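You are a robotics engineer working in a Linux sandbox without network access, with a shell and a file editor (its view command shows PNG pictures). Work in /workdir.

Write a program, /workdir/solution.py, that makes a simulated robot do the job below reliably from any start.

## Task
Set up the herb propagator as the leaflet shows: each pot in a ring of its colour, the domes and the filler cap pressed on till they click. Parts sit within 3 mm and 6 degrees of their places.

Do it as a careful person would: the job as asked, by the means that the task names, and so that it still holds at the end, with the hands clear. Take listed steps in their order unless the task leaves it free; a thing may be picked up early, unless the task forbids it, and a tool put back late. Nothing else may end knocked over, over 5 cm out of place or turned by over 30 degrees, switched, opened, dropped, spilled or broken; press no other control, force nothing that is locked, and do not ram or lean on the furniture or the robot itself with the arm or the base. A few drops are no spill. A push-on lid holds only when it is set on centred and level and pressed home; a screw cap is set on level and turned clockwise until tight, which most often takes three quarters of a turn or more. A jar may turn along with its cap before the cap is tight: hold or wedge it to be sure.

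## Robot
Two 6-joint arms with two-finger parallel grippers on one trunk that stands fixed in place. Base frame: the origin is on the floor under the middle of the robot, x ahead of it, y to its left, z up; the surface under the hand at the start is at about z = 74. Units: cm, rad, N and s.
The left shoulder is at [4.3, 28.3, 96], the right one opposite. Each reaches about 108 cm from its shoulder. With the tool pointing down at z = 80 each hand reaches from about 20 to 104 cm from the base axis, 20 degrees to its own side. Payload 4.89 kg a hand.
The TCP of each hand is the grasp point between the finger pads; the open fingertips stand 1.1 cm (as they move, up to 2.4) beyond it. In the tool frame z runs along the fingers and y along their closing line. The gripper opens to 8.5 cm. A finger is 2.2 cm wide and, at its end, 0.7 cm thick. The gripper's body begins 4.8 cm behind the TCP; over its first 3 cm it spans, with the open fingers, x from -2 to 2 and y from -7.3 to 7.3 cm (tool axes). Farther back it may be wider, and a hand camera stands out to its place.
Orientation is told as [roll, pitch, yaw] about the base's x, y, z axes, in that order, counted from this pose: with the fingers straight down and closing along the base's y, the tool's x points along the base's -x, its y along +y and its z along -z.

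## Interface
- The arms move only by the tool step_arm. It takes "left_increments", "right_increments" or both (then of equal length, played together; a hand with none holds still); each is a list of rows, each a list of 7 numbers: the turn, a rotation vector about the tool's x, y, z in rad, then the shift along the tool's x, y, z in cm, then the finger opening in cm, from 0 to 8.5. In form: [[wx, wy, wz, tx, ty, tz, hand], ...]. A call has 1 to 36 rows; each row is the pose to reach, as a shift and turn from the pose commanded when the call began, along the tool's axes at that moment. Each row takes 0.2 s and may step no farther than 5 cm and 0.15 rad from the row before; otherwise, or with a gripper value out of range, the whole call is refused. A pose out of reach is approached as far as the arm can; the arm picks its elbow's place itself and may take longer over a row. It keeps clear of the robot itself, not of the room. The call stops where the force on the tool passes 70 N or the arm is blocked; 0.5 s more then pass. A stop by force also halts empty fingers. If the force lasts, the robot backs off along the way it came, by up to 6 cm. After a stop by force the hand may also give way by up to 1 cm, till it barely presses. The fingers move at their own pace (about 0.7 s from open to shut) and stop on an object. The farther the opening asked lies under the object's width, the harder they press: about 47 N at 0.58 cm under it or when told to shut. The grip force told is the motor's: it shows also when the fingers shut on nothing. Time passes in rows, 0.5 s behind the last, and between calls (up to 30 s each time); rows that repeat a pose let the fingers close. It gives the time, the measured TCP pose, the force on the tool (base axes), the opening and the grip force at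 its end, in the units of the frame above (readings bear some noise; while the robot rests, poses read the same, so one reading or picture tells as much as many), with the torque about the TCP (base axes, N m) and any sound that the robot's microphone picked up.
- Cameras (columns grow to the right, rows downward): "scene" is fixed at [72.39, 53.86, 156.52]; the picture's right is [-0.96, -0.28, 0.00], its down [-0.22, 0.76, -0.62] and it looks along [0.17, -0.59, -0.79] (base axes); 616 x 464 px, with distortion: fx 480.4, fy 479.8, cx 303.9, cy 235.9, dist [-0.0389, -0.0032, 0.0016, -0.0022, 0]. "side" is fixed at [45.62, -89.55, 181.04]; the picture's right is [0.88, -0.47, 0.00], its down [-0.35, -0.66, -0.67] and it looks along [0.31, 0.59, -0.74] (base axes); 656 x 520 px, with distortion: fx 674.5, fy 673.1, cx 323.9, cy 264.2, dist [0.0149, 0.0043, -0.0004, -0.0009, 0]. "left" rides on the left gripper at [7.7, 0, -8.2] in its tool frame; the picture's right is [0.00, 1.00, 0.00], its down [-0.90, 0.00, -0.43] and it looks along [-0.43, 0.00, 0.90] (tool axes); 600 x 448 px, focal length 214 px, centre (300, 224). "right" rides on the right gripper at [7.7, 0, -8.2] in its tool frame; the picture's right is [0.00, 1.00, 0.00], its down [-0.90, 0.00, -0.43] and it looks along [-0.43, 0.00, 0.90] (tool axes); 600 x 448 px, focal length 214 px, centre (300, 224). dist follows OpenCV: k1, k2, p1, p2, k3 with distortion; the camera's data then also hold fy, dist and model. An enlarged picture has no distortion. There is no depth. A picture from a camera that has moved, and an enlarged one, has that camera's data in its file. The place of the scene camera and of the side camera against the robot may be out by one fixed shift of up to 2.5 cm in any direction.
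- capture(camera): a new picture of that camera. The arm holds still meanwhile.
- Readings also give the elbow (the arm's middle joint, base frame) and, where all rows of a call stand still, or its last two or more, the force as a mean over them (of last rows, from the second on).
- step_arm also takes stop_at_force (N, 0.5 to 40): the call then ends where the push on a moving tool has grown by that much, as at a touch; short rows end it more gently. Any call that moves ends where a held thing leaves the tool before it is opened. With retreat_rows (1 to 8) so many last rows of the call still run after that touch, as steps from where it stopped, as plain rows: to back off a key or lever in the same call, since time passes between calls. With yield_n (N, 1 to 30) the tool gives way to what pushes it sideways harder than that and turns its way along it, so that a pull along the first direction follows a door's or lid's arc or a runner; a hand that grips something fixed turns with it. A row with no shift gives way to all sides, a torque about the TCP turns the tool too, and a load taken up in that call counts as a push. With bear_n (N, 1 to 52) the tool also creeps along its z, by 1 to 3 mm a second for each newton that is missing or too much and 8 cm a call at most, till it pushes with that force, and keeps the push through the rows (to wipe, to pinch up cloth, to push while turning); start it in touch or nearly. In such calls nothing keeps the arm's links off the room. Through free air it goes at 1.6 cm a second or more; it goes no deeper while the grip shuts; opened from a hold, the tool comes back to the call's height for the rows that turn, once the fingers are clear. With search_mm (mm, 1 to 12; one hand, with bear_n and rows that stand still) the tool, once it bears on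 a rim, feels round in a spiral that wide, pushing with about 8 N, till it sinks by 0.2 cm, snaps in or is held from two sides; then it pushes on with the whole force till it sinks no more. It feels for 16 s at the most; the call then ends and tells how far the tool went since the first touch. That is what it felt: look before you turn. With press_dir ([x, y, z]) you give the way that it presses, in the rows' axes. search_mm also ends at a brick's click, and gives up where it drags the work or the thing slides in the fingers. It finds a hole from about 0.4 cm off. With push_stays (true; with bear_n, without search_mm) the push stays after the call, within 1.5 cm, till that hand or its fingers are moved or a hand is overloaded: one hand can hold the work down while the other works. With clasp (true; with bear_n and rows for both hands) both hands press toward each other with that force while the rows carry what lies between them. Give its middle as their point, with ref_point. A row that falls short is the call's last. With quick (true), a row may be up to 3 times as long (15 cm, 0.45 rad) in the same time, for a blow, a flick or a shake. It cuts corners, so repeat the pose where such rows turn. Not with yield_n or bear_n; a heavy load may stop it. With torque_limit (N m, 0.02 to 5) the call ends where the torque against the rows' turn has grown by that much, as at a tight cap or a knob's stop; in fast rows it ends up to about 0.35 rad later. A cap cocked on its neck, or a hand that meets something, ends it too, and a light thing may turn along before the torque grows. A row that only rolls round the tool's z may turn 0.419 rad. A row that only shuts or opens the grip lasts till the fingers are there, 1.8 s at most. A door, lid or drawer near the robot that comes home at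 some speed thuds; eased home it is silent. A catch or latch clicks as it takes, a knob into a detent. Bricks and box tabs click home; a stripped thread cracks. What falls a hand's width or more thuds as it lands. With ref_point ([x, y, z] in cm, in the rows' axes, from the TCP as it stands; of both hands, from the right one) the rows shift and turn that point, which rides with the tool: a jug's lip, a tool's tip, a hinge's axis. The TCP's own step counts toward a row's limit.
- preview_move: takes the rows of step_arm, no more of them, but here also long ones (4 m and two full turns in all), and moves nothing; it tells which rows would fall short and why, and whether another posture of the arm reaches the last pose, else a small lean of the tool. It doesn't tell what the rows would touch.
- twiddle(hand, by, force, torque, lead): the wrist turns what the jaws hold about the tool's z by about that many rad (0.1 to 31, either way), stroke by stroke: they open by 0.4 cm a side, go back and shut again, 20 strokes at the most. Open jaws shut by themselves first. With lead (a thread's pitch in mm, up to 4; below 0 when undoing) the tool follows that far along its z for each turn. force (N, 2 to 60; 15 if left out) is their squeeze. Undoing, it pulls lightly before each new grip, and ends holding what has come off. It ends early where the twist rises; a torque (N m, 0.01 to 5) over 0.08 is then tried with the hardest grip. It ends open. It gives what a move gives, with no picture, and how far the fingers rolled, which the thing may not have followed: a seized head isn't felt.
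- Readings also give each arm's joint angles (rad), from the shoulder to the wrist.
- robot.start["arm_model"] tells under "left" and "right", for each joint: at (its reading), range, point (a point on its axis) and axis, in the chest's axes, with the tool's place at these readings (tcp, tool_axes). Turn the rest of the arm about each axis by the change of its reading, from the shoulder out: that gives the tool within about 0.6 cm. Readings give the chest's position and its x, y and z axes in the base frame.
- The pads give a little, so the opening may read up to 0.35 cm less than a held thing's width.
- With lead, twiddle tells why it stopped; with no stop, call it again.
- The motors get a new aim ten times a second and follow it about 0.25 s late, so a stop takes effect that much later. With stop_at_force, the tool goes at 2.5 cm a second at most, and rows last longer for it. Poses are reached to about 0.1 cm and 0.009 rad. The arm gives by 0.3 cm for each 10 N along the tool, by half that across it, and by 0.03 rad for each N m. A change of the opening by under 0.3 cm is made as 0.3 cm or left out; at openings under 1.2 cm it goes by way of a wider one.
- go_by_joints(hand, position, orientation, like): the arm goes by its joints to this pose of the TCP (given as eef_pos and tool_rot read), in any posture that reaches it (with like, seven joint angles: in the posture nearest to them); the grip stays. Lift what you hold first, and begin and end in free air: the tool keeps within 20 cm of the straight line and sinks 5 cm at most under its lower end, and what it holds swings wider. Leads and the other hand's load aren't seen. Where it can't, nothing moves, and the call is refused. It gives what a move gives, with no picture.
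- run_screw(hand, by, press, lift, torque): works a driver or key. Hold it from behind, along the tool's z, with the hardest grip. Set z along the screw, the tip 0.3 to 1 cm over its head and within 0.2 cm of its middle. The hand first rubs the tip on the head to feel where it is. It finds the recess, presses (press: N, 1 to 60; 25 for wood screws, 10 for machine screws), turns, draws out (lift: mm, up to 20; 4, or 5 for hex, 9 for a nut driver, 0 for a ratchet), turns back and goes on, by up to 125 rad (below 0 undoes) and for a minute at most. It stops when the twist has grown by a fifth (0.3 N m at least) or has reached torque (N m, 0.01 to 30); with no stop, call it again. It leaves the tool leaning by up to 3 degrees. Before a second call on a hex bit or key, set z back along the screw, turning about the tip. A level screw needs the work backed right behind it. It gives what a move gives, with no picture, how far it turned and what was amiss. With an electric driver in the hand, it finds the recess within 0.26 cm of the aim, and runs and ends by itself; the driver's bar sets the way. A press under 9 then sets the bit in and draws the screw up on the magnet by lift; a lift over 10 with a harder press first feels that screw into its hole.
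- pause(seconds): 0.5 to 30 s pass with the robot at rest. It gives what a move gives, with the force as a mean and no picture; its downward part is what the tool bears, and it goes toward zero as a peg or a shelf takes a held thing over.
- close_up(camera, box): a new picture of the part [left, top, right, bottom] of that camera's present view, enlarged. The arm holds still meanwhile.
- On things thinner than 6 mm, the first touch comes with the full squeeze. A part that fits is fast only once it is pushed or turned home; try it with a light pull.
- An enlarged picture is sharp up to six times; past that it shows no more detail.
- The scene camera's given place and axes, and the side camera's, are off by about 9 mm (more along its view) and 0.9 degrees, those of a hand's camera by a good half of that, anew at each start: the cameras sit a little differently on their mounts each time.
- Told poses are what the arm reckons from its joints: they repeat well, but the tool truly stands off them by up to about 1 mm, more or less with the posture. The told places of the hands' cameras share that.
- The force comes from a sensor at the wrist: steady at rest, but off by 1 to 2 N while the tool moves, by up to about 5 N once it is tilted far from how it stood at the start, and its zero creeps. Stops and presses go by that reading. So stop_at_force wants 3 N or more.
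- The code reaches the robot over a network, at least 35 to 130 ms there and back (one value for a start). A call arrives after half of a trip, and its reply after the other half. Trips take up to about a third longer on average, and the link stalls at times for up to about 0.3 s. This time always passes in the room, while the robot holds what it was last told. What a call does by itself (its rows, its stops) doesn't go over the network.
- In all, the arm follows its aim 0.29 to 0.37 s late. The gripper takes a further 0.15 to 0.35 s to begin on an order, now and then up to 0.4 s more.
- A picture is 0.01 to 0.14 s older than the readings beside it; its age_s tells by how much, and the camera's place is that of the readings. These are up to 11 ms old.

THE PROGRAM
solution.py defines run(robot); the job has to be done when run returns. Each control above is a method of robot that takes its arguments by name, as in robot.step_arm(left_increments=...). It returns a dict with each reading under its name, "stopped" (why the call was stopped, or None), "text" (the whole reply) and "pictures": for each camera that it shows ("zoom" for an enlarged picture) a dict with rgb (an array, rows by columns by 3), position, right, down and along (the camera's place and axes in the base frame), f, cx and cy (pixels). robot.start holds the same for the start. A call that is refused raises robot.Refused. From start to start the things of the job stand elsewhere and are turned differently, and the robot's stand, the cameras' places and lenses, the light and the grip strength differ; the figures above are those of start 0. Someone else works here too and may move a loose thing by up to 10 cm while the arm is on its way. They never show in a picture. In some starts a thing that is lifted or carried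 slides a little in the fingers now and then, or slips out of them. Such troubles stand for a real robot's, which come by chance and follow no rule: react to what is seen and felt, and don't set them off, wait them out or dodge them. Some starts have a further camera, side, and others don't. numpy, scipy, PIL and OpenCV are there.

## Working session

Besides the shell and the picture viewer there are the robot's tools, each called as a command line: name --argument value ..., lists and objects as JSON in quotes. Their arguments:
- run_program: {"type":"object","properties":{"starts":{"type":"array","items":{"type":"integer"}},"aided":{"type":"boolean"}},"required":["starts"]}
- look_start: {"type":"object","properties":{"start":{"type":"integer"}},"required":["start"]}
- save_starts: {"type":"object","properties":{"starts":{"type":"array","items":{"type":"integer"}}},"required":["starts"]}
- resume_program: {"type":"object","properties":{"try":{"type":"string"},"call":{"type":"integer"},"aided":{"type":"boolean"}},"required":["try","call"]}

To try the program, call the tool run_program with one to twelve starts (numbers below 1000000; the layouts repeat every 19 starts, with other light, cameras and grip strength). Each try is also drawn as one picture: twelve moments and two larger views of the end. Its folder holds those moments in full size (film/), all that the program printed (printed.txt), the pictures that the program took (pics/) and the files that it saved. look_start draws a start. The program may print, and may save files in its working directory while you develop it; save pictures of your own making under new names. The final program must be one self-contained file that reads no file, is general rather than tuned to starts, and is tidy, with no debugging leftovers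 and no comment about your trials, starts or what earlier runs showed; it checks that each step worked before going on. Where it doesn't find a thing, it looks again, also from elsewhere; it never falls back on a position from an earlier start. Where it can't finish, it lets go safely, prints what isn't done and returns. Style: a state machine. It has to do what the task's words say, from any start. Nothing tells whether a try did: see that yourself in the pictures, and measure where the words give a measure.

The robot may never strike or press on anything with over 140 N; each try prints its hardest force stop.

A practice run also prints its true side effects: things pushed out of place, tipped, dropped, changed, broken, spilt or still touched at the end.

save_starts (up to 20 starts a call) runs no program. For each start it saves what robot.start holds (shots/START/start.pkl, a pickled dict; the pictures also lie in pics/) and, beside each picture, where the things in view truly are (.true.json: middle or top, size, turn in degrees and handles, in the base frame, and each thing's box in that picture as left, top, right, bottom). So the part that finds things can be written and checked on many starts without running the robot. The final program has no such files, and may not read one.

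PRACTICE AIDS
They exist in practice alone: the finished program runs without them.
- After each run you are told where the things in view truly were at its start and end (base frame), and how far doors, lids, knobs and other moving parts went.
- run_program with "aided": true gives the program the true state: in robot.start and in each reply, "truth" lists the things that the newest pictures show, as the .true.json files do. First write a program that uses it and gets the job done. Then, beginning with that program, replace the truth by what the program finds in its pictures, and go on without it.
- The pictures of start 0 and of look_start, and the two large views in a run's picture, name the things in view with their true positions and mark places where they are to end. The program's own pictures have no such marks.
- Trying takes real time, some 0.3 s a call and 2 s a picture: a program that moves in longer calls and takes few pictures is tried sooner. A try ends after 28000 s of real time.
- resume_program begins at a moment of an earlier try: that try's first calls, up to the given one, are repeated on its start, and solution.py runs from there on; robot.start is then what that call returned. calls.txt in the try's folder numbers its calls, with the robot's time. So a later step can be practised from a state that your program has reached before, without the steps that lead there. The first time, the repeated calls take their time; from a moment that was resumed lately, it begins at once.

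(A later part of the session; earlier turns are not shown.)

```bash
cd /workdir; sed -n 420,900p src/c_job.py
```

```text
        grips.sort(key=lambda grip: grip.cost + 0.15 * (grip.arm is not self.arm) + bool(grip.next_grip))
        return grips[0] if grips else None

    def settle_on(self, part, seat):
        """Make it the next task to bring a part to a place; False if there is no way to."""
        grip = len(self.failed(part)) < MOST_FAILURES and self.plan(part, seat)
        if grip:
            self.part, self.seat, self.grip = part, seat, grip
        return bool(grip)

    # ------------------------------------------------------------ states: finding things

    def find_deck(self):
        for picture in self.search_views(self.arms):
            self.arm.camera.gain = white_gain(picture)
            found = locate(DECK, picture, self.floor + DECK_THICKNESS)
            if found:
                self.arm.camera.gain = white_gain(picture, found.pose)
                if self.calibrate(place(*found.pose.at[:2], self.floor + DECK_THICKNESS, found.pose.yaw)):
                    return self.find_trough
        return self.finish

    def find_trough(self):
        height = self.table + LEDGE_HEIGHT
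        for y in (0, 25, -25):
            found = locate(TROUGH, self.view(np.array([82, y, self.table]), 32.0), height, lambda pose: self.standing())
            if found:
                guess = place(*found.pose.at[:2], height, found.pose.yaw)
                pictures = [self.view(guess.at, 22.0, *angles, enlarge=guess.point(TROUGH.points))
                            for angles in ((-2.8, 0.25), (-2.3, 0.3))]
                found = fit(TROUGH, guess, pictures, (1, 1, 0.01, 0.0003, 0.0003, 0.05), 1.0, self.standing())
                if found.score > SURE_FIT:
                    self.base = found.pose
                    return self.choose
        return self.finish

    def calibrate_other(self):
        self.take_arm(next(arm for arm in self.arms if not arm.camera.calibrated))
        for distance in (28.0, 36.0, 32.0):
            picture = self.view(self.base.at, distance)
            self.arm.camera.gain = white_gain(picture)
            found = fit(DECK, self.base, [picture], (2, 2, 0.6, 0.01, 0.01, 0.1), 2.0)
            if found.score < GOOD_FIT:
                found = locate(DECK, picture, self.base.at[2])
            if found:
                self.arm.camera.gain = white_gain(picture, found.pose)
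                if self.calibrate(place(*found.pose.at[:2], self.base.at[2], found.pose.yaw)):
                    return self.choose
        return self.finish

    def choose(self):
        """Decide what is next: to clear up a doubt, to press, to look for parts or to fetch one."""
        self.rounds += 1
        if self.rounds > MOST_ROUNDS:
            return self.finish
        while self.unread:
            self.note_parts(self.unread.pop(0))
        self.clues = [(model, spot) for model, spot in self.clues if self.missing(model) > 0]
        if self.clues:
            return self.examine
        seats = self.present_step
        if not seats:
            return self.finish if self.inspected or not self.deck_is_in else self.inspect
        if self.deck_is_in and not all(arm.camera.calibrated for arm in self.arms):
            return self.calibrate_other
        self.seat = next((seat for seat in seats if seat.filled), None)
        if self.seat:
            return self.press
        return self.search if self.wanted and not self.searches else self.pick

    def pick(self):
        """Pick the nearest part of the present step, the farthest place for it and the way to hold it."""
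        def shoulder(part):
            return min((arm.base for arm in self.arms), key=lambda base: flat_distance(part.middle, base))

        def urgency(part):
            off_the_deck = (np.abs(self.base.local(part.middle)[:2]) > [15, 8]).any()
            return len(self.failed(part)), off_the_deck, flat_distance(part.middle, shoulder(part))

        seats = self.present_step
        parts = sorted((part for part in self.loose if any(seat.model is part.model for seat in seats)), key=urgency)
        for part in parts:
            for seat in sorted(seats, key=lambda seat: -flat_distance(self.base.point(seat.pose.at), shoulder(part))):
                if seat.model is part.model and not self.blocked(seat, part) and self.settle_on(part, seat):
                    return self.approach
        if self.wanted and self.searches < MOST_SEARCHES:
            return self.hunt
        for self.part in sorted(parts, key=lambda part: part.pose.lean < 0.5):
            if len(self.failed(self.part)) < 2 * MOST_FAILURES:
                return self.make_room
        for seat in seats:
            seat.tries = MOST_TRIES
        self.searches = 0
        return self.choose

    def search(self):
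        """Look over the table till every part of the present step is seen standing."""
        self.searches += 1
        for picture in self.search_views(self.ready_arms):
            self.note_parts(picture)
            if not self.wanted:
                return self.choose
        return self.hunt

    def hunt(self):
        """Look for a missing part's colour where nothing is known to be, and for parts that were knocked."""
        self.searches += 1
        for picture in self.hunting_views():
            if flat_distance(picture.eye.at, self.base.at) < 20:
                self.measure_base(picture)
            tiles = self.arm.tiles()
            for part in list(self.loose):
                if any(flat_distance(part.middle, spot) < 18 for spot in self.lost_at):
                    found = fit(part.model, part.pose, tiles, STANDING, screens=self.obstacles(part))
                    moved = found.score < GOOD_FIT or flat_distance(found.pose.at, part.pose.at) > 0.7
                    if moved and found.seen.sum() > 30:
                        self.doubt(part)
            known = self.look_alikes() + self.holes()
            for model in self.wanted:
                spots = [spot for tile in tiles for spot in stray_spots(model, tile, self.table + 2.5, known)]
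                new = [spot for _, spot in sorted(spots, key=lambda spot: -spot[0])
                       if not any(flat_distance(spot, old) < 4 for old in self.dead_ends)]
                self.clues[:0] = [(model, spot) for spot in new[:4]]
            if self.clues:
                break
        self.lost_at = []
        return self.choose

    def examine(self):
        """Look at a spot from three sides to find how a part lies there, if one does."""
        model, spot = self.clues.pop(0)
        if any(flat_distance(spot, old) < 2 for old in self.dead_ends):
            return self.choose
        self.take_arm_for(spot)
        distance, around = (30.0, None) if model is DECK else (22.0, spot + 7 * np.vstack([np.eye(3), -np.eye(3)]))
        pictures = [self.view(spot, distance, *angles, enlarge=around) for angles in THREE_SIDES]
        if self.deck_is_in and flat_distance(spot, self.base.at) < 17:
            self.measure_base(self.arm.look())
        pose = self.resting_pose(model, spot, pictures)
        if pose is None:
            self.dead_ends.append(spot)
        elif not self.note_seated(model, pose):
            self.add_part(Part(model, pose))
        return self.choose

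    # ------------------------------------------------------------ states: moving a part

    def approach(self):
        """Hover over the part and see that it, and what is round it, still stand where they did."""
        part, model = self.part, self.part.model
        self.take_arm(self.grip.arm)
        if not self.travel(self.hover_over(model, part.pose, part.pose @ self.grip.tool), model.width + FINGER_PLAY):
            self.travel(self.arm.rest_pose())
            return self.give_up_grip
        if self.note_parts(self.arm.look()):
            return self.choose
        pose = self.measure(model, part.pose, part.slack, self.obstacles(part))
        if pose is None:
            return self.give_up_grip
        part.pose = pose
        return self.grasp

    def grasp(self):
        arm, part, model = self.arm, self.part, self.part.model
        goal = part.pose @ self.grip.tool
        hover = self.hover_over(model, part.pose, goal)
        arm.feel(hover.shifted(-HOVER / 2 * UP), goal)
        pose = self.measure(model, part.pose, np.multiply(part.slack, 0.55), self.obstacles(part))
        if pose and flat_distance(pose.at, part.pose.at) < 0.6 and arm.pose.at[2] < goal.at[2] + 0.4:
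            part.pose, goal = pose, pose @ self.grip.tool
            if flat_distance(goal.at, arm.pose.at) > 0.2:
                arm.feel(goal)
            self.held = self.take_hold(part.pose)
            if self.held:
                self.loose.remove(part)
                self.seat.tries += 1
                self.misses, self.inspected, self.seat.clicked = 0, False, False
                return self.hand_over if self.grip.next_grip else self.carry
        arm.rise(hover.at[2] - arm.pose.at[2])
        return self.give_up_grip

    def hand_over(self):
        """Hold a part that had fallen over out to the other hand, which takes it the right way up."""
        giver, grip, model = self.arm, self.grip.next_grip, self.seat.model
        arrived = self.travel(self.grip.meeting @ self.held.inverse())
        if not giver.holds(model):
            return self.lost
        if not arrived:
            return self.put_down
        self.measure_held()
        pose = giver.pose @ self.held
        goal, self.arm = pose @ grip.tool, grip.arm
        lined_up = self.arm.move(goal.shifted(-STAND_OFF * goal.axis), opening=model.width + FINGER_PLAY)
        held = lined_up and self.arm.feel(goal) and self.take_hold(pose)
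        if held:
            giver.grip(model.width + FINGER_PLAY)
        leaving, self.arm = (giver, grip.arm) if held else (grip.arm, giver)
        leaving.draw_back()
        leaving.move(leaving.rest_pose())
        if not held:
            return self.put_down
        self.held, self.grip = held, grip
        self.part.pose = Pose(self.free_spots()[0], (self.base @ grip.spin).axes)
        return self.carry

    def carry(self):
        """Bring the part over its place; the deck stops short, where the trough still shows."""
        if self.seat not in self.seats:
            self.part.pose = self.base @ self.seat.pose @ self.grip.spin
            return self.put_down
        goal = self.seat_tool().shifted((self.seat.model.depth + HOVER) * UP)
        if self.seat.model is DECK:
            goal = goal.shifted(14 * UP - 13 * self.base.axes[:, 1])
        arrived = self.travel(goal)
        if not self.arm.holds(self.seat.model):
            return self.lost
        return self.align if arrived else self.put_down

    def align(self):
        """Measure the place and the held part from the same spot and line them up."""
        arm, model = self.arm, self.seat.model
        for _ in range(4):
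            before, upright = self.base, self.seat_tool().axis
            if not self.measure_base(arm.look(), model.placed(arm.pose @ self.held)) or not self.measure_held():
                return self.put_down
            if model is DECK and flat_distance(before.point(TROUGH.points), self.base.point(TROUGH.points)).max() < 1.2:
                self.base = before
            goal = self.seat_tool().shifted((model.depth + HOVER) * UP)
            if goal.axis @ upright < np.cos(0.25):
                return self.put_down
            off = flat_distance(goal.at, arm.pose.at)
            if off < 0.5:
                return self.insert
            self.travel(goal) if off > 2 else arm.move(goal)
            if not arm.holds(model):
                return self.lost
            if model is DECK:
                break
        return self.insert

    def insert(self):
        arm, model = self.arm, self.seat.model
        home, arm.clicked = self.seat_tool(), False
        arm.feel(home.shifted((model.depth + 0.8) * UP), home.shifted(model.shy * UP))
        if not arm.holds(model):
            return self.lost
        if arm.pose.at[2] - home.at[2] < max(0.45, 0.35 * model.depth, model.shy + 0.2):
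            self.let_go()
            self.seat.clicked = arm.clicked
            return self.check if model is not DECK else self.check_deck
        self.misses += 1
        arm.rise(home.at[2] + model.depth + HOVER - arm.pose.at[2])
        return self.carry if self.misses < {DECK: 1, DOME: 2}.get(model, 4) else self.put_down

    def check_deck(self):
        """See that the deck lies level on the trough's ledges."""
        found = fit(DECK, self.base, [self.arm.look()], (1, 1, 0.5, 0.05, 0.05, 0.05), 0.8)
        if found.score > GOOD_FIT and found.pose.lean < 0.014 and abs(found.pose.at[2] - self.base.at[2]) < 0.35:
            self.base, self.table, self.seat.filled = found.pose, found.pose.at[2] - LEDGE_HEIGHT, self.seat.pose
            self.searches = 0
            return self.choose
        self.loose.append(Part(DECK, found.pose))
        return self.find_trough

    def check(self):
        """See that the part sits in its place."""
        seat, model = self.seat, self.seat.model
        if self.measure_base(self.arm.look(), model.placed(self.base @ seat.target)):
            pose = self.measure(model, self.base @ seat.target, SEATED, self.built(seat, seat.under))
            if pose and self.note_seated(model, pose):
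                return self.choose
        self.doubt(self.part)
        return self.inspect

    def press(self):
        """Push the part home with the shut fingertips, a little harder each time, till it clicks."""
        seat = self.seat
        seat.tries += 1
        top = Pose((self.base @ seat.filled).point(seat.model.height * UP))
        for arm in self.ready_arms:
            touch = plan_press(arm, Site(top, self.obstacles(seat), self.floor))
            if touch:
                break
        else:
            return self.choose
        self.take_arm(arm)
        if flat_distance(touch.at, arm.pose.at) > 3:
            self.travel(touch.shifted(HOVER * UP))
        arm.move(touch.shifted(HOVER * UP), opening=0)
        arm.grip(0)
        arm.clicked, unloaded, pushed = False, arm.force, -PRESS_FORCES[0] * UP / ARM_STIFFNESS
        arm.move(touch.shifted(0.8 * UP), touch.shifted(pushed), step=0.45, stop_at_force=36)
        for force in PRESS_FORCES[1:]:
            if arm.clicked or arm.pose.at[2] < touch.at[2] - 0.8:
                break
            more = np.clip((arm.force - unloaded - force * UP) / ARM_STIFFNESS, [-0.2, -0.2, -1.1], 0.2)
            arm.move(arm.pose.shifted(more), step=0.5)
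            pushed += more
        arm.move(arm.pose.shifted(-pushed), arm.pose.shifted(HOVER * UP - pushed), step=1.0)
        seat.clicked = arm.clicked
        if seat.clicked:
            return self.check_others
        arm.grip(seat.model.width + FINGER_PLAY)
        self.part, seat.filled = Part(seat.model, self.base @ seat.filled), None
        self.misses += 1
        if self.misses % 3 or seat.tries >= MOST_TRIES - 2:
            return self.check
        self.loose.append(self.part)
        return self.choose

    def check_others(self):
        """See that pressing has left the other parts in their places."""
        picture = self.arm.look()
        return self.choose if self.measure_base(picture) and not self.unseated([picture], 40) else self.inspect

    # ------------------------------------------------------------ states: trouble and the end

    def give_up_grip(self):
        """Remember that this grip failed, and have the part examined."""
        self.failures.append(Pose(self.part.middle, (self.part.pose @ self.grip.tool).axes))
        self.doubt(self.part)
        return self.choose

    def put_down(self):
        """Set the held part down where it came from, or aside."""
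        arm, model = self.arm, self.seat.model
        home = self.part.pose @ self.held.inverse()
        self.travel(home.shifted((2 + HOVER) * UP))
        arm.feel(home.shifted(-0.3 * UP))
        if not arm.holds(model):
            return self.lost
        self.let_go()
        if model is DECK:
            self.loose.append(self.part)
            return self.find_trough
        self.doubt(self.part)
        if self.seat not in self.seats:
            return self.choose
        spot = self.base.point(self.seat.pose.at)
        self.clues += [(model, spot) for model in dict.fromkeys(seat.model for seat in self.seats if seat.tries)]
        self.dead_ends = []
        return self.inspect

    def make_room(self):
        """Set aside the nearest neighbour of a part that can't be gripped where it lies."""
        surface = self.part.pose.point(self.part.model.surface(1.0))
        gaps = {other: min(solid.distance(surface).min() for solid in other.solids) for other in self.loose
                if other is not self.part and other.slack is UPRIGHT and other.model not in (TUBE, FLOAT)}
        for other in sorted((other for other in gaps if gaps[other] < NEIGHBOUR_GAP), key=gaps.get):
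            for spot in self.free_spots()[:2]:
                if self.settle_on(other, Seat(other.model, "aside", Pose(self.base.local(spot)))):
                    return self.approach
        return self.nudge

    def nudge(self):
        """Push a part that can't be gripped where it lies a little way with the shut fingertips."""
        part = self.part
        arm = min(self.ready_arms, key=lambda arm: flat_distance(part.middle, arm.base))
        push = part.model is not DECK and plan_nudge(arm, part.model, self.part_site(part, part))
        self.failures.append(Pose(part.middle, push[0].axes if push else np.eye(3)))
        if not push:
            self.doubt(part)
            return self.choose
        start, shift = push
        self.take_arm(arm)
        if self.travel(self.hover_over(part.model, part.pose, start), opening=0):
            arm.grip(0)
            touched = not arm.feel(start)
            arm.feel(arm.pose.shifted(0.3 * UP * touched), arm.pose.shifted(0.3 * UP * touched + shift))
            arm.move(arm.pose.shifted(-0.2 * shift), step=1.0)
        self.loose.remove(part)
        return self.lost

    def lost(self):
        """The part has left the fingers."""
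        self.held = None
        self.arm.rise(4)
        self.lost_at, self.dead_ends, self.searches = [np.r_[self.arm.pose.at[:2], self.table]], [], 0
        return self.hunt

    def inspect(self):
        """See from two sides that the topmost part in each place still sits there."""
        self.take_arm_for(self.base.at)
        pictures = [self.view(self.base.at, 24.0, *angles) for angles in THREE_SIDES[1:]]
        if not self.measure_base(pictures[0]) and not self.measure_base(self.view(self.base.at, 38.0, -2.0)):
            return self.finish
        for seat in self.unseated(pictures):
            self.doubt(Part(seat.model, self.base @ seat.filled))
            seat.filled = None
        self.inspected = True
        return self.choose

    def finish(self):
        for arm in self.arms:
            self.arm = arm
            self.travel(arm.rest_pose())
        undone = [f"{seat.model.name} {seat.where}" for seat in self.seats if not seat.done]
        print("Not done: " + "; ".join(undone) if undone else "The propagator is set up.")


def run(robot):
    Job(robot).run()
```

```bash
cd /workdir; cat src/b_arm.py
```

```text
# ---------------------------------------------------------------- the arms

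SIDE_OFFSET, WRIST_LINK, WRIST_TO_TCP, WRIST_RADIUS = 13.4, 10.0, 24.2, 4.6
FULL_STRETCH, ROLL_LIMIT = 81.6, 2.92
FULLY_OPEN = 8.5
MOST_ROWS = 36
STAND_OFF = 7.0


@dataclass
class Posture:
    """How an arm stands for a tool pose; joints are points along its wrist."""
    heading: float
    stretch: float
    roll: float
    joints: np.ndarray


class Arm:
    def __init__(self, robot, side):
        self.robot, self.side = robot, side
        self.base = np.add(robot.start["chest position"], robot.start["arm_model"][side]["point"][0])
        self.sign = np.sign(self.base[1])
        shot = robot.start["pictures"][side]
        self.focal, self.picture_size = shot["f"], np.array(shot["rgb"].shape[1::-1])
        self.camera = Camera()
        self.reading = robot.start
        self.opening = FULLY_OPEN
        self.clicked = False

    @property
    def pose(self):
        return Pose(np.array(self.reading[self.side + "_eef_pos"]), tool_axes(self.reading[self.side + "_tool_rot"]))

    @property
    def force(self):
        return np.array(self.reading[self.side + "_ft_force"])

    @property
    def gap(self):
        return self.reading[self.side + "_finger_gap"]

    def holds(self, model):
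        return abs(self.gap - model.width) < 0.45 and self.reading[self.side + "_grip_force"] > 4

    def posture(self, pose):
        outer = pose.at - WRIST_TO_TCP * pose.axis
        x, y, _ = outer - self.base
        heading = np.arctan2(y, x) + self.sign * np.arcsin(SIDE_OFFSET / max(np.hypot(x, y), SIDE_OFFSET))
        across = np.array([-np.sin(heading), np.cos(heading), 0.0])
        link = unit(np.cross(pose.axis, across))
        inner = outer - WRIST_LINK * link
        stretch = np.sqrt(((inner - self.base) ** 2).sum() - SIDE_OFFSET ** 2)
        joints = [outer, inner, inner - 2.4 * link] + [inner + self.sign * k * across for k in (6, 12, 17)]
        return Posture(heading, stretch, np.arctan2(link @ pose.axes[:, 1], -link @ pose.axes[:, 0]), np.array(joints))

    def angles(self, pose):
        """The tool's tilt about the base's x and y, and its spin counted the way round that the wrist can go."""
        posture, across = self.posture(pose), np.cross(pose.axis, UP)
        tilt = across * np.arccos(np.clip(-pose.axis[2], -1, 1)) / (np.linalg.norm(across) + 1e-12)
        spin, expected = Pose(pose.at, turn(-tilt) @ pose.axes @ TOOL_DOWN).yaw, posture.heading - posture.roll
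        return np.array([tilt[0], tilt[1], expected + wrap(spin - expected)])

    def leg(self, start, goal, step):
        """The poses of a straight move that starts and ends gently."""
        first, last = self.angles(start), self.angles(goal)
        angle = np.linalg.norm((last - first)[:2]) + abs((last - first)[2])
        length = max(np.linalg.norm(goal.at - start.at) / step, angle / 0.145)
        steps = np.r_[0.5, np.ones(max(int(np.ceil(length)) - 1, 0)), 0.5]
        return [Pose(start.at + share * (goal.at - start.at), tilted_axes(*(first + share * (last - first))))
                for share in np.cumsum(steps) / steps.sum()]

    def play(self, rows, **options):
        try:
            self.reading = self.robot.step_arm(**{self.side + "_increments": np.array(rows).tolist()}, **options)
        except self.robot.Refused:
            return False
        self.clicked |= bool(re.search("heard.*(snap|click)", self.reading["text"]))
        return not self.reading["stopped"]

    def move(self, *goals, opening=None, step=4.5, **options):
        """Go through the goals in turn; False if the hand was stopped on the way."""
        self.opening = self.opening if opening is None else opening
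        while goals:
            start = self.pose
            legs = [self.leg(a, b, step) for a, b in zip((start, *goals), goals)]
            path = sum(legs, [])[:MOST_ROWS]
            rows = [[*turn_vector(start.axes.T @ pose.axes), *start.local(pose.at), self.opening] for pose in path]
            if not self.play(rows, **options):
                return False
            if np.linalg.norm(self.pose.at - path[-1].at) > 1.5:
                return False
            goals = goals[(np.cumsum([len(leg) for leg in legs]) <= MOST_ROWS).sum():]
        return True

    def feel(self, *goals):
        """Go slowly and stop at a touch."""
        return self.move(*goals, step=0.45, stop_at_force=5)

    def rise(self, height):
        return self.move(self.pose.shifted(height * UP), step=2.5)

    def draw_back(self):
        return self.move(self.pose.shifted(-STAND_OFF * self.pose.axis), step=2.5)

    def grip(self, opening):
        self.opening = opening
        self.play([[0, 0, 0, 0, 0, 0, opening]])

    def look(self, points=None):
        """A picture from the hand, enlarged round the points if any are given."""
        if points is None:
            return Picture(self.robot.capture(camera=self.side)["pictures"][self.side], self.camera, self.gap)
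        size = self.picture_size
        ahead = (self.pose @ self.camera.mount).local(points)
        uv = size / 2 + self.focal * ahead[:, :2] / np.maximum(ahead[:, 2:], 1)
        half = size / 2 * np.clip(((np.ptp(uv, axis=0) + 24) / size).max(), 1 / 6, 1)
        return self.close_up(np.clip((uv.min(0) + uv.max(0)) / 2, half, size - half), half)

    def tiles(self):
        """The view beyond the fingers, in pieces that show twice the detail."""
        size = self.picture_size
        return [self.close_up(size * [x, y], size / 4) for x in (0.26, 0.74) for y in (0.26, 0.6)]

    def close_up(self, middle, half):
        box = np.round(np.r_[middle - half, middle + half]).astype(int).tolist()
        return Picture(self.robot.close_up(camera=self.side, box=box)["pictures"]["zoom"], self.camera, self.gap)

    def vantage(self, target, distance, turned, pitch, roll=0.0):
        """A pose whose camera sees the target beyond the fingers, drawn in till it is within reach."""
        outward = unit((target - self.base) * [1, 1, 0])
        axes = tool_axes([roll, pitch, np.arctan2(outward[1], outward[0]) + 0.17 * self.sign + turned])
        sight = axes @ CAMERA_MOUNT.axes @ unit(np.array([0, -0.15, 1]))
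        pose = Pose(target - distance * sight - axes @ CAMERA_MOUNT.at, axes)
        pose.at[2] = max(pose.at[2], TABLE_ABOUT + 17)
        while self.posture(pose).stretch > FULL_STRETCH - 2:
            pose = pose.shifted(-outward)
        return pose

    def rest_pose(self):
        turned = np.clip(-self.posture(self.pose).roll, -2.6, 2.6)
        return Pose(self.base + [48, 6 * self.sign, 9], tool_axes([0, 0, 0.4 * self.sign + turned]))


# ---------------------------------------------------------------- planning grips

SPINS = [place(0, 0, 0, spin) for spin in np.radians(np.arange(0, 360, 5))]
CAMERA_BEYOND_DECK = np.array([abs(spin.yaw + np.pi / 2) < 0.45 for spin in SPINS])
PITCHES = (0.2, 0.3, 0.4, 0.5, 0.6, 0.7, 0.8, 0.9, 1.0)
FINGER_PLAY = 1.3
LEAST_ROOM, AMPLE_ROOM = 0.2, 1.3
TURN_COST, SLANT_COST, REPEAT_COST = 0.08, 0.4, 1.5
NUDGE, EASY_REACH = 5.0, 90.0


def hand_solids(width, opening):
    """The hand as it closes from an opening on a part's width."""
    fingers = [solid.placed(place(0, 0, fingertip(width) - fingertip(opening))) for solid in finger_solids(opening)]
    camera = block(4.0, 4.0, -3.6, 0.6).placed(Pose(CAMERA_MOUNT.at, turn([0, -CAMERA_SLANT, 0])))
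    return fingers + [camera, block(2.4, 3.6, -13.2, -8.6, x=-4.8), cylinder(WRIST_RADIUS, -20, -12)]


@lru_cache
def hand_points(width, opening):
    return np.vstack([solid.surface(0.55 if solid.half.min() < 0.5 else 1.2) for solid in hand_solids(width, opening)])


def pinch(model, pitch):
    """The tool's pose on a part's axis, the pads as far down their band as they may go."""
    axes = tool_axes([0, pitch, 0])
    height = model.band[0] + min(PAD_HALF_WIDTH * abs(np.sin(pitch)), 0.3 * np.ptp(model.band))
    return Pose(height * UP - fingertip(model.width) * axes[:, 2], axes)


@dataclass
class Site:
    """A part's pose with what is round it and under it, and the tool's axes in the grips that failed there."""
    pose: Pose
    obstacles: list
    floor: float
    failed: tuple = ()


def spin_costs(arm, anchor, tool, points, site):
    """For each spin of the tool about the anchor's axis: its cost in room, reach and slant, and the wrist's roll."""
    poses = [anchor @ spin @ tool for spin in SPINS]
    postures = [arm.posture(pose) for pose in poses]
    rolls = np.array([posture.roll for posture in postures])
    stretch = np.array([max(posture.stretch, arm.posture(pose.shifted(10 * UP)).stretch)
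                        for pose, posture in zip(poses, postures)])
    slant = np.array([np.pi - pose.lean for pose in poses])
    level = np.array([abs(pose.axes[2, 1]) < 0.35 for pose in poses])
    usable = np.flatnonzero((np.abs(rolls) < ROLL_LIMIT) & (stretch < FULL_STRETCH - 0.4) & (slant < 1.05) & level)
    costs = np.full(len(SPINS), np.inf)
    if len(usable):
        cloud = np.array([np.vstack([poses[k].point(points), postures[k].joints]) for k in usable])
        girth = np.r_[np.zeros(len(points)), np.full(cloud.shape[1] - len(points), WRIST_RADIUS)]
        lowest = (cloud[..., 2] - girth).min(0)
        room = [(cloud[..., 2] - girth).min(1) - site.floor]
        for solid in site.obstacles:
            low = lowest < solid.top + AMPLE_ROOM
            if low.any():
                room.append((solid.distance(cloud[:, low]) - girth[low]).min(1))
        tight = (np.maximum(AMPLE_ROOM - np.array(room), 0) ** 2).sum(0) + 0.3 * ramp(stretch[usable], 78, FULL_STRETCH)
        costs[usable] = np.where(np.min(room, axis=0) > LEAST_ROOM, tight + SLANT_COST * slant[usable], np.inf)
    for axes in site.failed:
        costs += [REPEAT_COST * (np.trace(axes.T @ pose.axes) > 2.85) for pose in poses]
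    return costs, rolls


@dataclass
class Grip:
    """tool is the hand's pose in the part's frame, spin the turn that the part is given for its place.

    With next_grip, the part is brought to the meeting pose and handed to the other arm.
    """
    arm: Arm
    tool: Pose
    spin: Pose
    cost: float
    next_grip: "Grip" = None
    meeting: Pose = None


def plan_grip(arm, model, start, goal):
    """The roomiest way for an arm to take a part from one site to another, or None."""
    points, handle = hand_points(model.width, model.width + FINGER_PLAY), place(model.grip_x, 0, 0)
    roll_now, best = arm.posture(arm.pose).roll, None
    for pitch in PITCHES + tuple(-pitch for pitch in PITCHES if start.pose.lean > 0.5):
        if best and best.cost < SLANT_COST * (abs(pitch) + abs(start.pose.lean - abs(pitch))):
            continue
        tool = pinch(model, pitch)
        taking, take_rolls = spin_costs(arm, start.pose @ handle, tool, points, start)
        if np.isinf(taking).all():
            continue
        putting, put_rolls = spin_costs(arm, goal.pose @ handle, tool, points, goal)
        total = 0.3 * (pitch < 0) + (taking + TURN_COST * np.abs(take_rolls - roll_now))[:, None] + putting
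        total += TURN_COST * np.abs(take_rolls[:, None] - put_rolls)
        if model is DECK:
            total[~np.diag(CAMERA_BEYOND_DECK)] = np.inf
        take, put = np.unravel_index(total.argmin(), total.shape)
        if total[take, put] < (best.cost if best else np.inf):
            best = Grip(arm, handle @ SPINS[take] @ tool, SPINS[put] @ SPINS[take].inverse(), total[take, put])
    return best


def waist_grips(arm, model, start):
    """The ways in which an arm can lift a fallen part by its waist, roomiest first."""
    points, grips = hand_points(model.width, model.width + FINGER_PLAY), []
    for pitch in np.outer(np.arange(1.2, 3.0, 0.2), [1, -1]).ravel():
        axes = tool_axes([0, pitch, 0])
        above_floor = start.pose.point(model.waist * UP)[2] - start.floor
        beyond = np.clip(above_floor - 1.2, 0.25, 0.9)
        tool = Pose(model.waist * UP + (beyond - fingertip(model.width)) * axes[:, 2], axes)
        costs = spin_costs(arm, start.pose, tool, points, start)[0] + 0.6 * abs(pitch)
        if np.isfinite(costs.min()):
            grips.append(Grip(arm, SPINS[costs.argmin()] @ tool, SPINS[0], costs.min()))
    return sorted(grips, key=lambda grip: grip.cost)


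def meeting_pose(giver, giving, taking, point):
    """The part's pose at which two tools reach down to it in a V, each from its own side."""
    down, across = unit(giving.axis + taking.axis), unit(giving.axis - taking.axis)
    axes = np.diag([giver.sign, -giver.sign, -1]) @ np.array([np.cross(across, down), across, down])
    return Pose(point - axes @ taking.at, axes)


def plan_hand_over(giver, taker, model, start, goal, point):
    """A way for one arm to lift a fallen part and for the other to take it over at a point, or None."""
    opening = model.width + FINGER_PLAY
    points = hand_points(model.width, opening)
    front = points[points[:, 2] > -12]
    for grip in waist_grips(giver, model, start)[:4]:
        hand = [solid.placed(grip.tool) for solid in hand_solids(model.width, opening)]
        options = []
        for pitch in PITCHES[:7]:
            tool = pinch(model, pitch)
            putting = spin_costs(taker, goal.pose, tool, points, goal)[0]
            for spin in SPINS[::2] if np.isfinite(putting.min()) else ():
                taking = spin @ tool
                between = np.arccos(taking.axis @ grip.tool.axis)
                if not 1.0 < between < 2.6:
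                    continue
                meeting = meeting_pose(giver, grip.tool, taking, point)
                roll = max(abs(giver.posture(meeting @ grip.tool).roll), abs(taker.posture(meeting @ taking).roll))
                parting = [0 * UP] + [way * k for way in (grip.tool.axis, -taking.axis) for k in (1.5, 3.0)]
                cloud = np.vstack([taking.point(front) + shift for shift in parting])
                room = min(solid.distance(cloud).min() for solid in hand)
                if room > 0.5 and roll < ROLL_LIMIT - 0.3:
                    cost = grip.cost + putting.min() + 2 * max(AMPLE_ROOM - room, 0) ** 2 + 0.3 * between
                    second = Grip(taker, taking, SPINS[putting.argmin()] @ spin.inverse(), cost)
                    options.append(Grip(giver, grip.tool, grip.spin, cost, second, meeting))
        if options:
            return min(options, key=lambda option: option.cost)
    return None


def poke(pitch):
    """The tool's pose with the lower edge of the shut fingertips at the origin."""
    axes = tool_axes([0, pitch, 0])
    return Pose(-axes @ [0.25 - PAD_HALF_WIDTH, 0, fingertip(0)], axes)


def plan_press(arm, site):
    """The tool's pose for pressing down on a site, or None."""
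    roll_now, options = arm.posture(arm.pose).roll, []
    for pitch in PITCHES[:6]:
        costs, rolls = spin_costs(arm, site.pose, poke(pitch), hand_points(0, 0), site)
        costs += 1.1 * pitch + 0.15 * np.abs(rolls - roll_now)
        options.append((costs.min(), site.pose @ SPINS[costs.argmin()] @ poke(pitch)))
    cost, pose = min(options, key=lambda option: option[0])
    return pose if np.isfinite(cost) else None


def plan_nudge(arm, model, site):
    """The tool's pose and the shift with which to push a part somewhere roomier and nearer, or None."""
    surface, middle = site.pose.point(model.surface(1.0)), model.middle(site.pose)
    beside = Site(site.pose, site.obstacles + model.placed(site.pose), site.floor, site.failed)
    height, options = max(site.floor, surface[:, 2].min()) + 0.6, []
    for way in lathe((1, 0), count=24):
        behind = ((middle - surface) @ way).max() + 1.8
        start, shift = Pose(np.r_[(middle - behind * way)[:2], height]), (NUDGE + 1) * way
        before, after = (max(flat_distance(spot, arm.base), EASY_REACH) for spot in (middle, middle + shift))
        if after > before + 0.3 or middle[0] + shift[0] < WORK_AREA[0, 0, 0] + 8:
            continue
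        room = [min(solid.distance(surface + k * way).min() for solid in site.obstacles) for k in (1.5, 3.0, NUDGE)]
        for pitch in (0.2, 0.5, 0.8, 1.0) if min(room) > -0.2 else ():
            costs = spin_costs(arm, start, poke(pitch), hand_points(0, 0), beside)[0]
            if np.isfinite(costs.min()):
                costs += spin_costs(arm, start.shifted(shift), poke(pitch), hand_points(0, 0), site)[0]
            if np.isfinite(costs.min()):
                cost = 0.3 * costs.min() - min(np.mean(room), 3) + 0.4 * after
                options.append((cost, start @ SPINS[costs.argmin()] @ poke(pitch), shift))
                break
    return min(options, key=lambda option: option[0])[1:] if options else None
```

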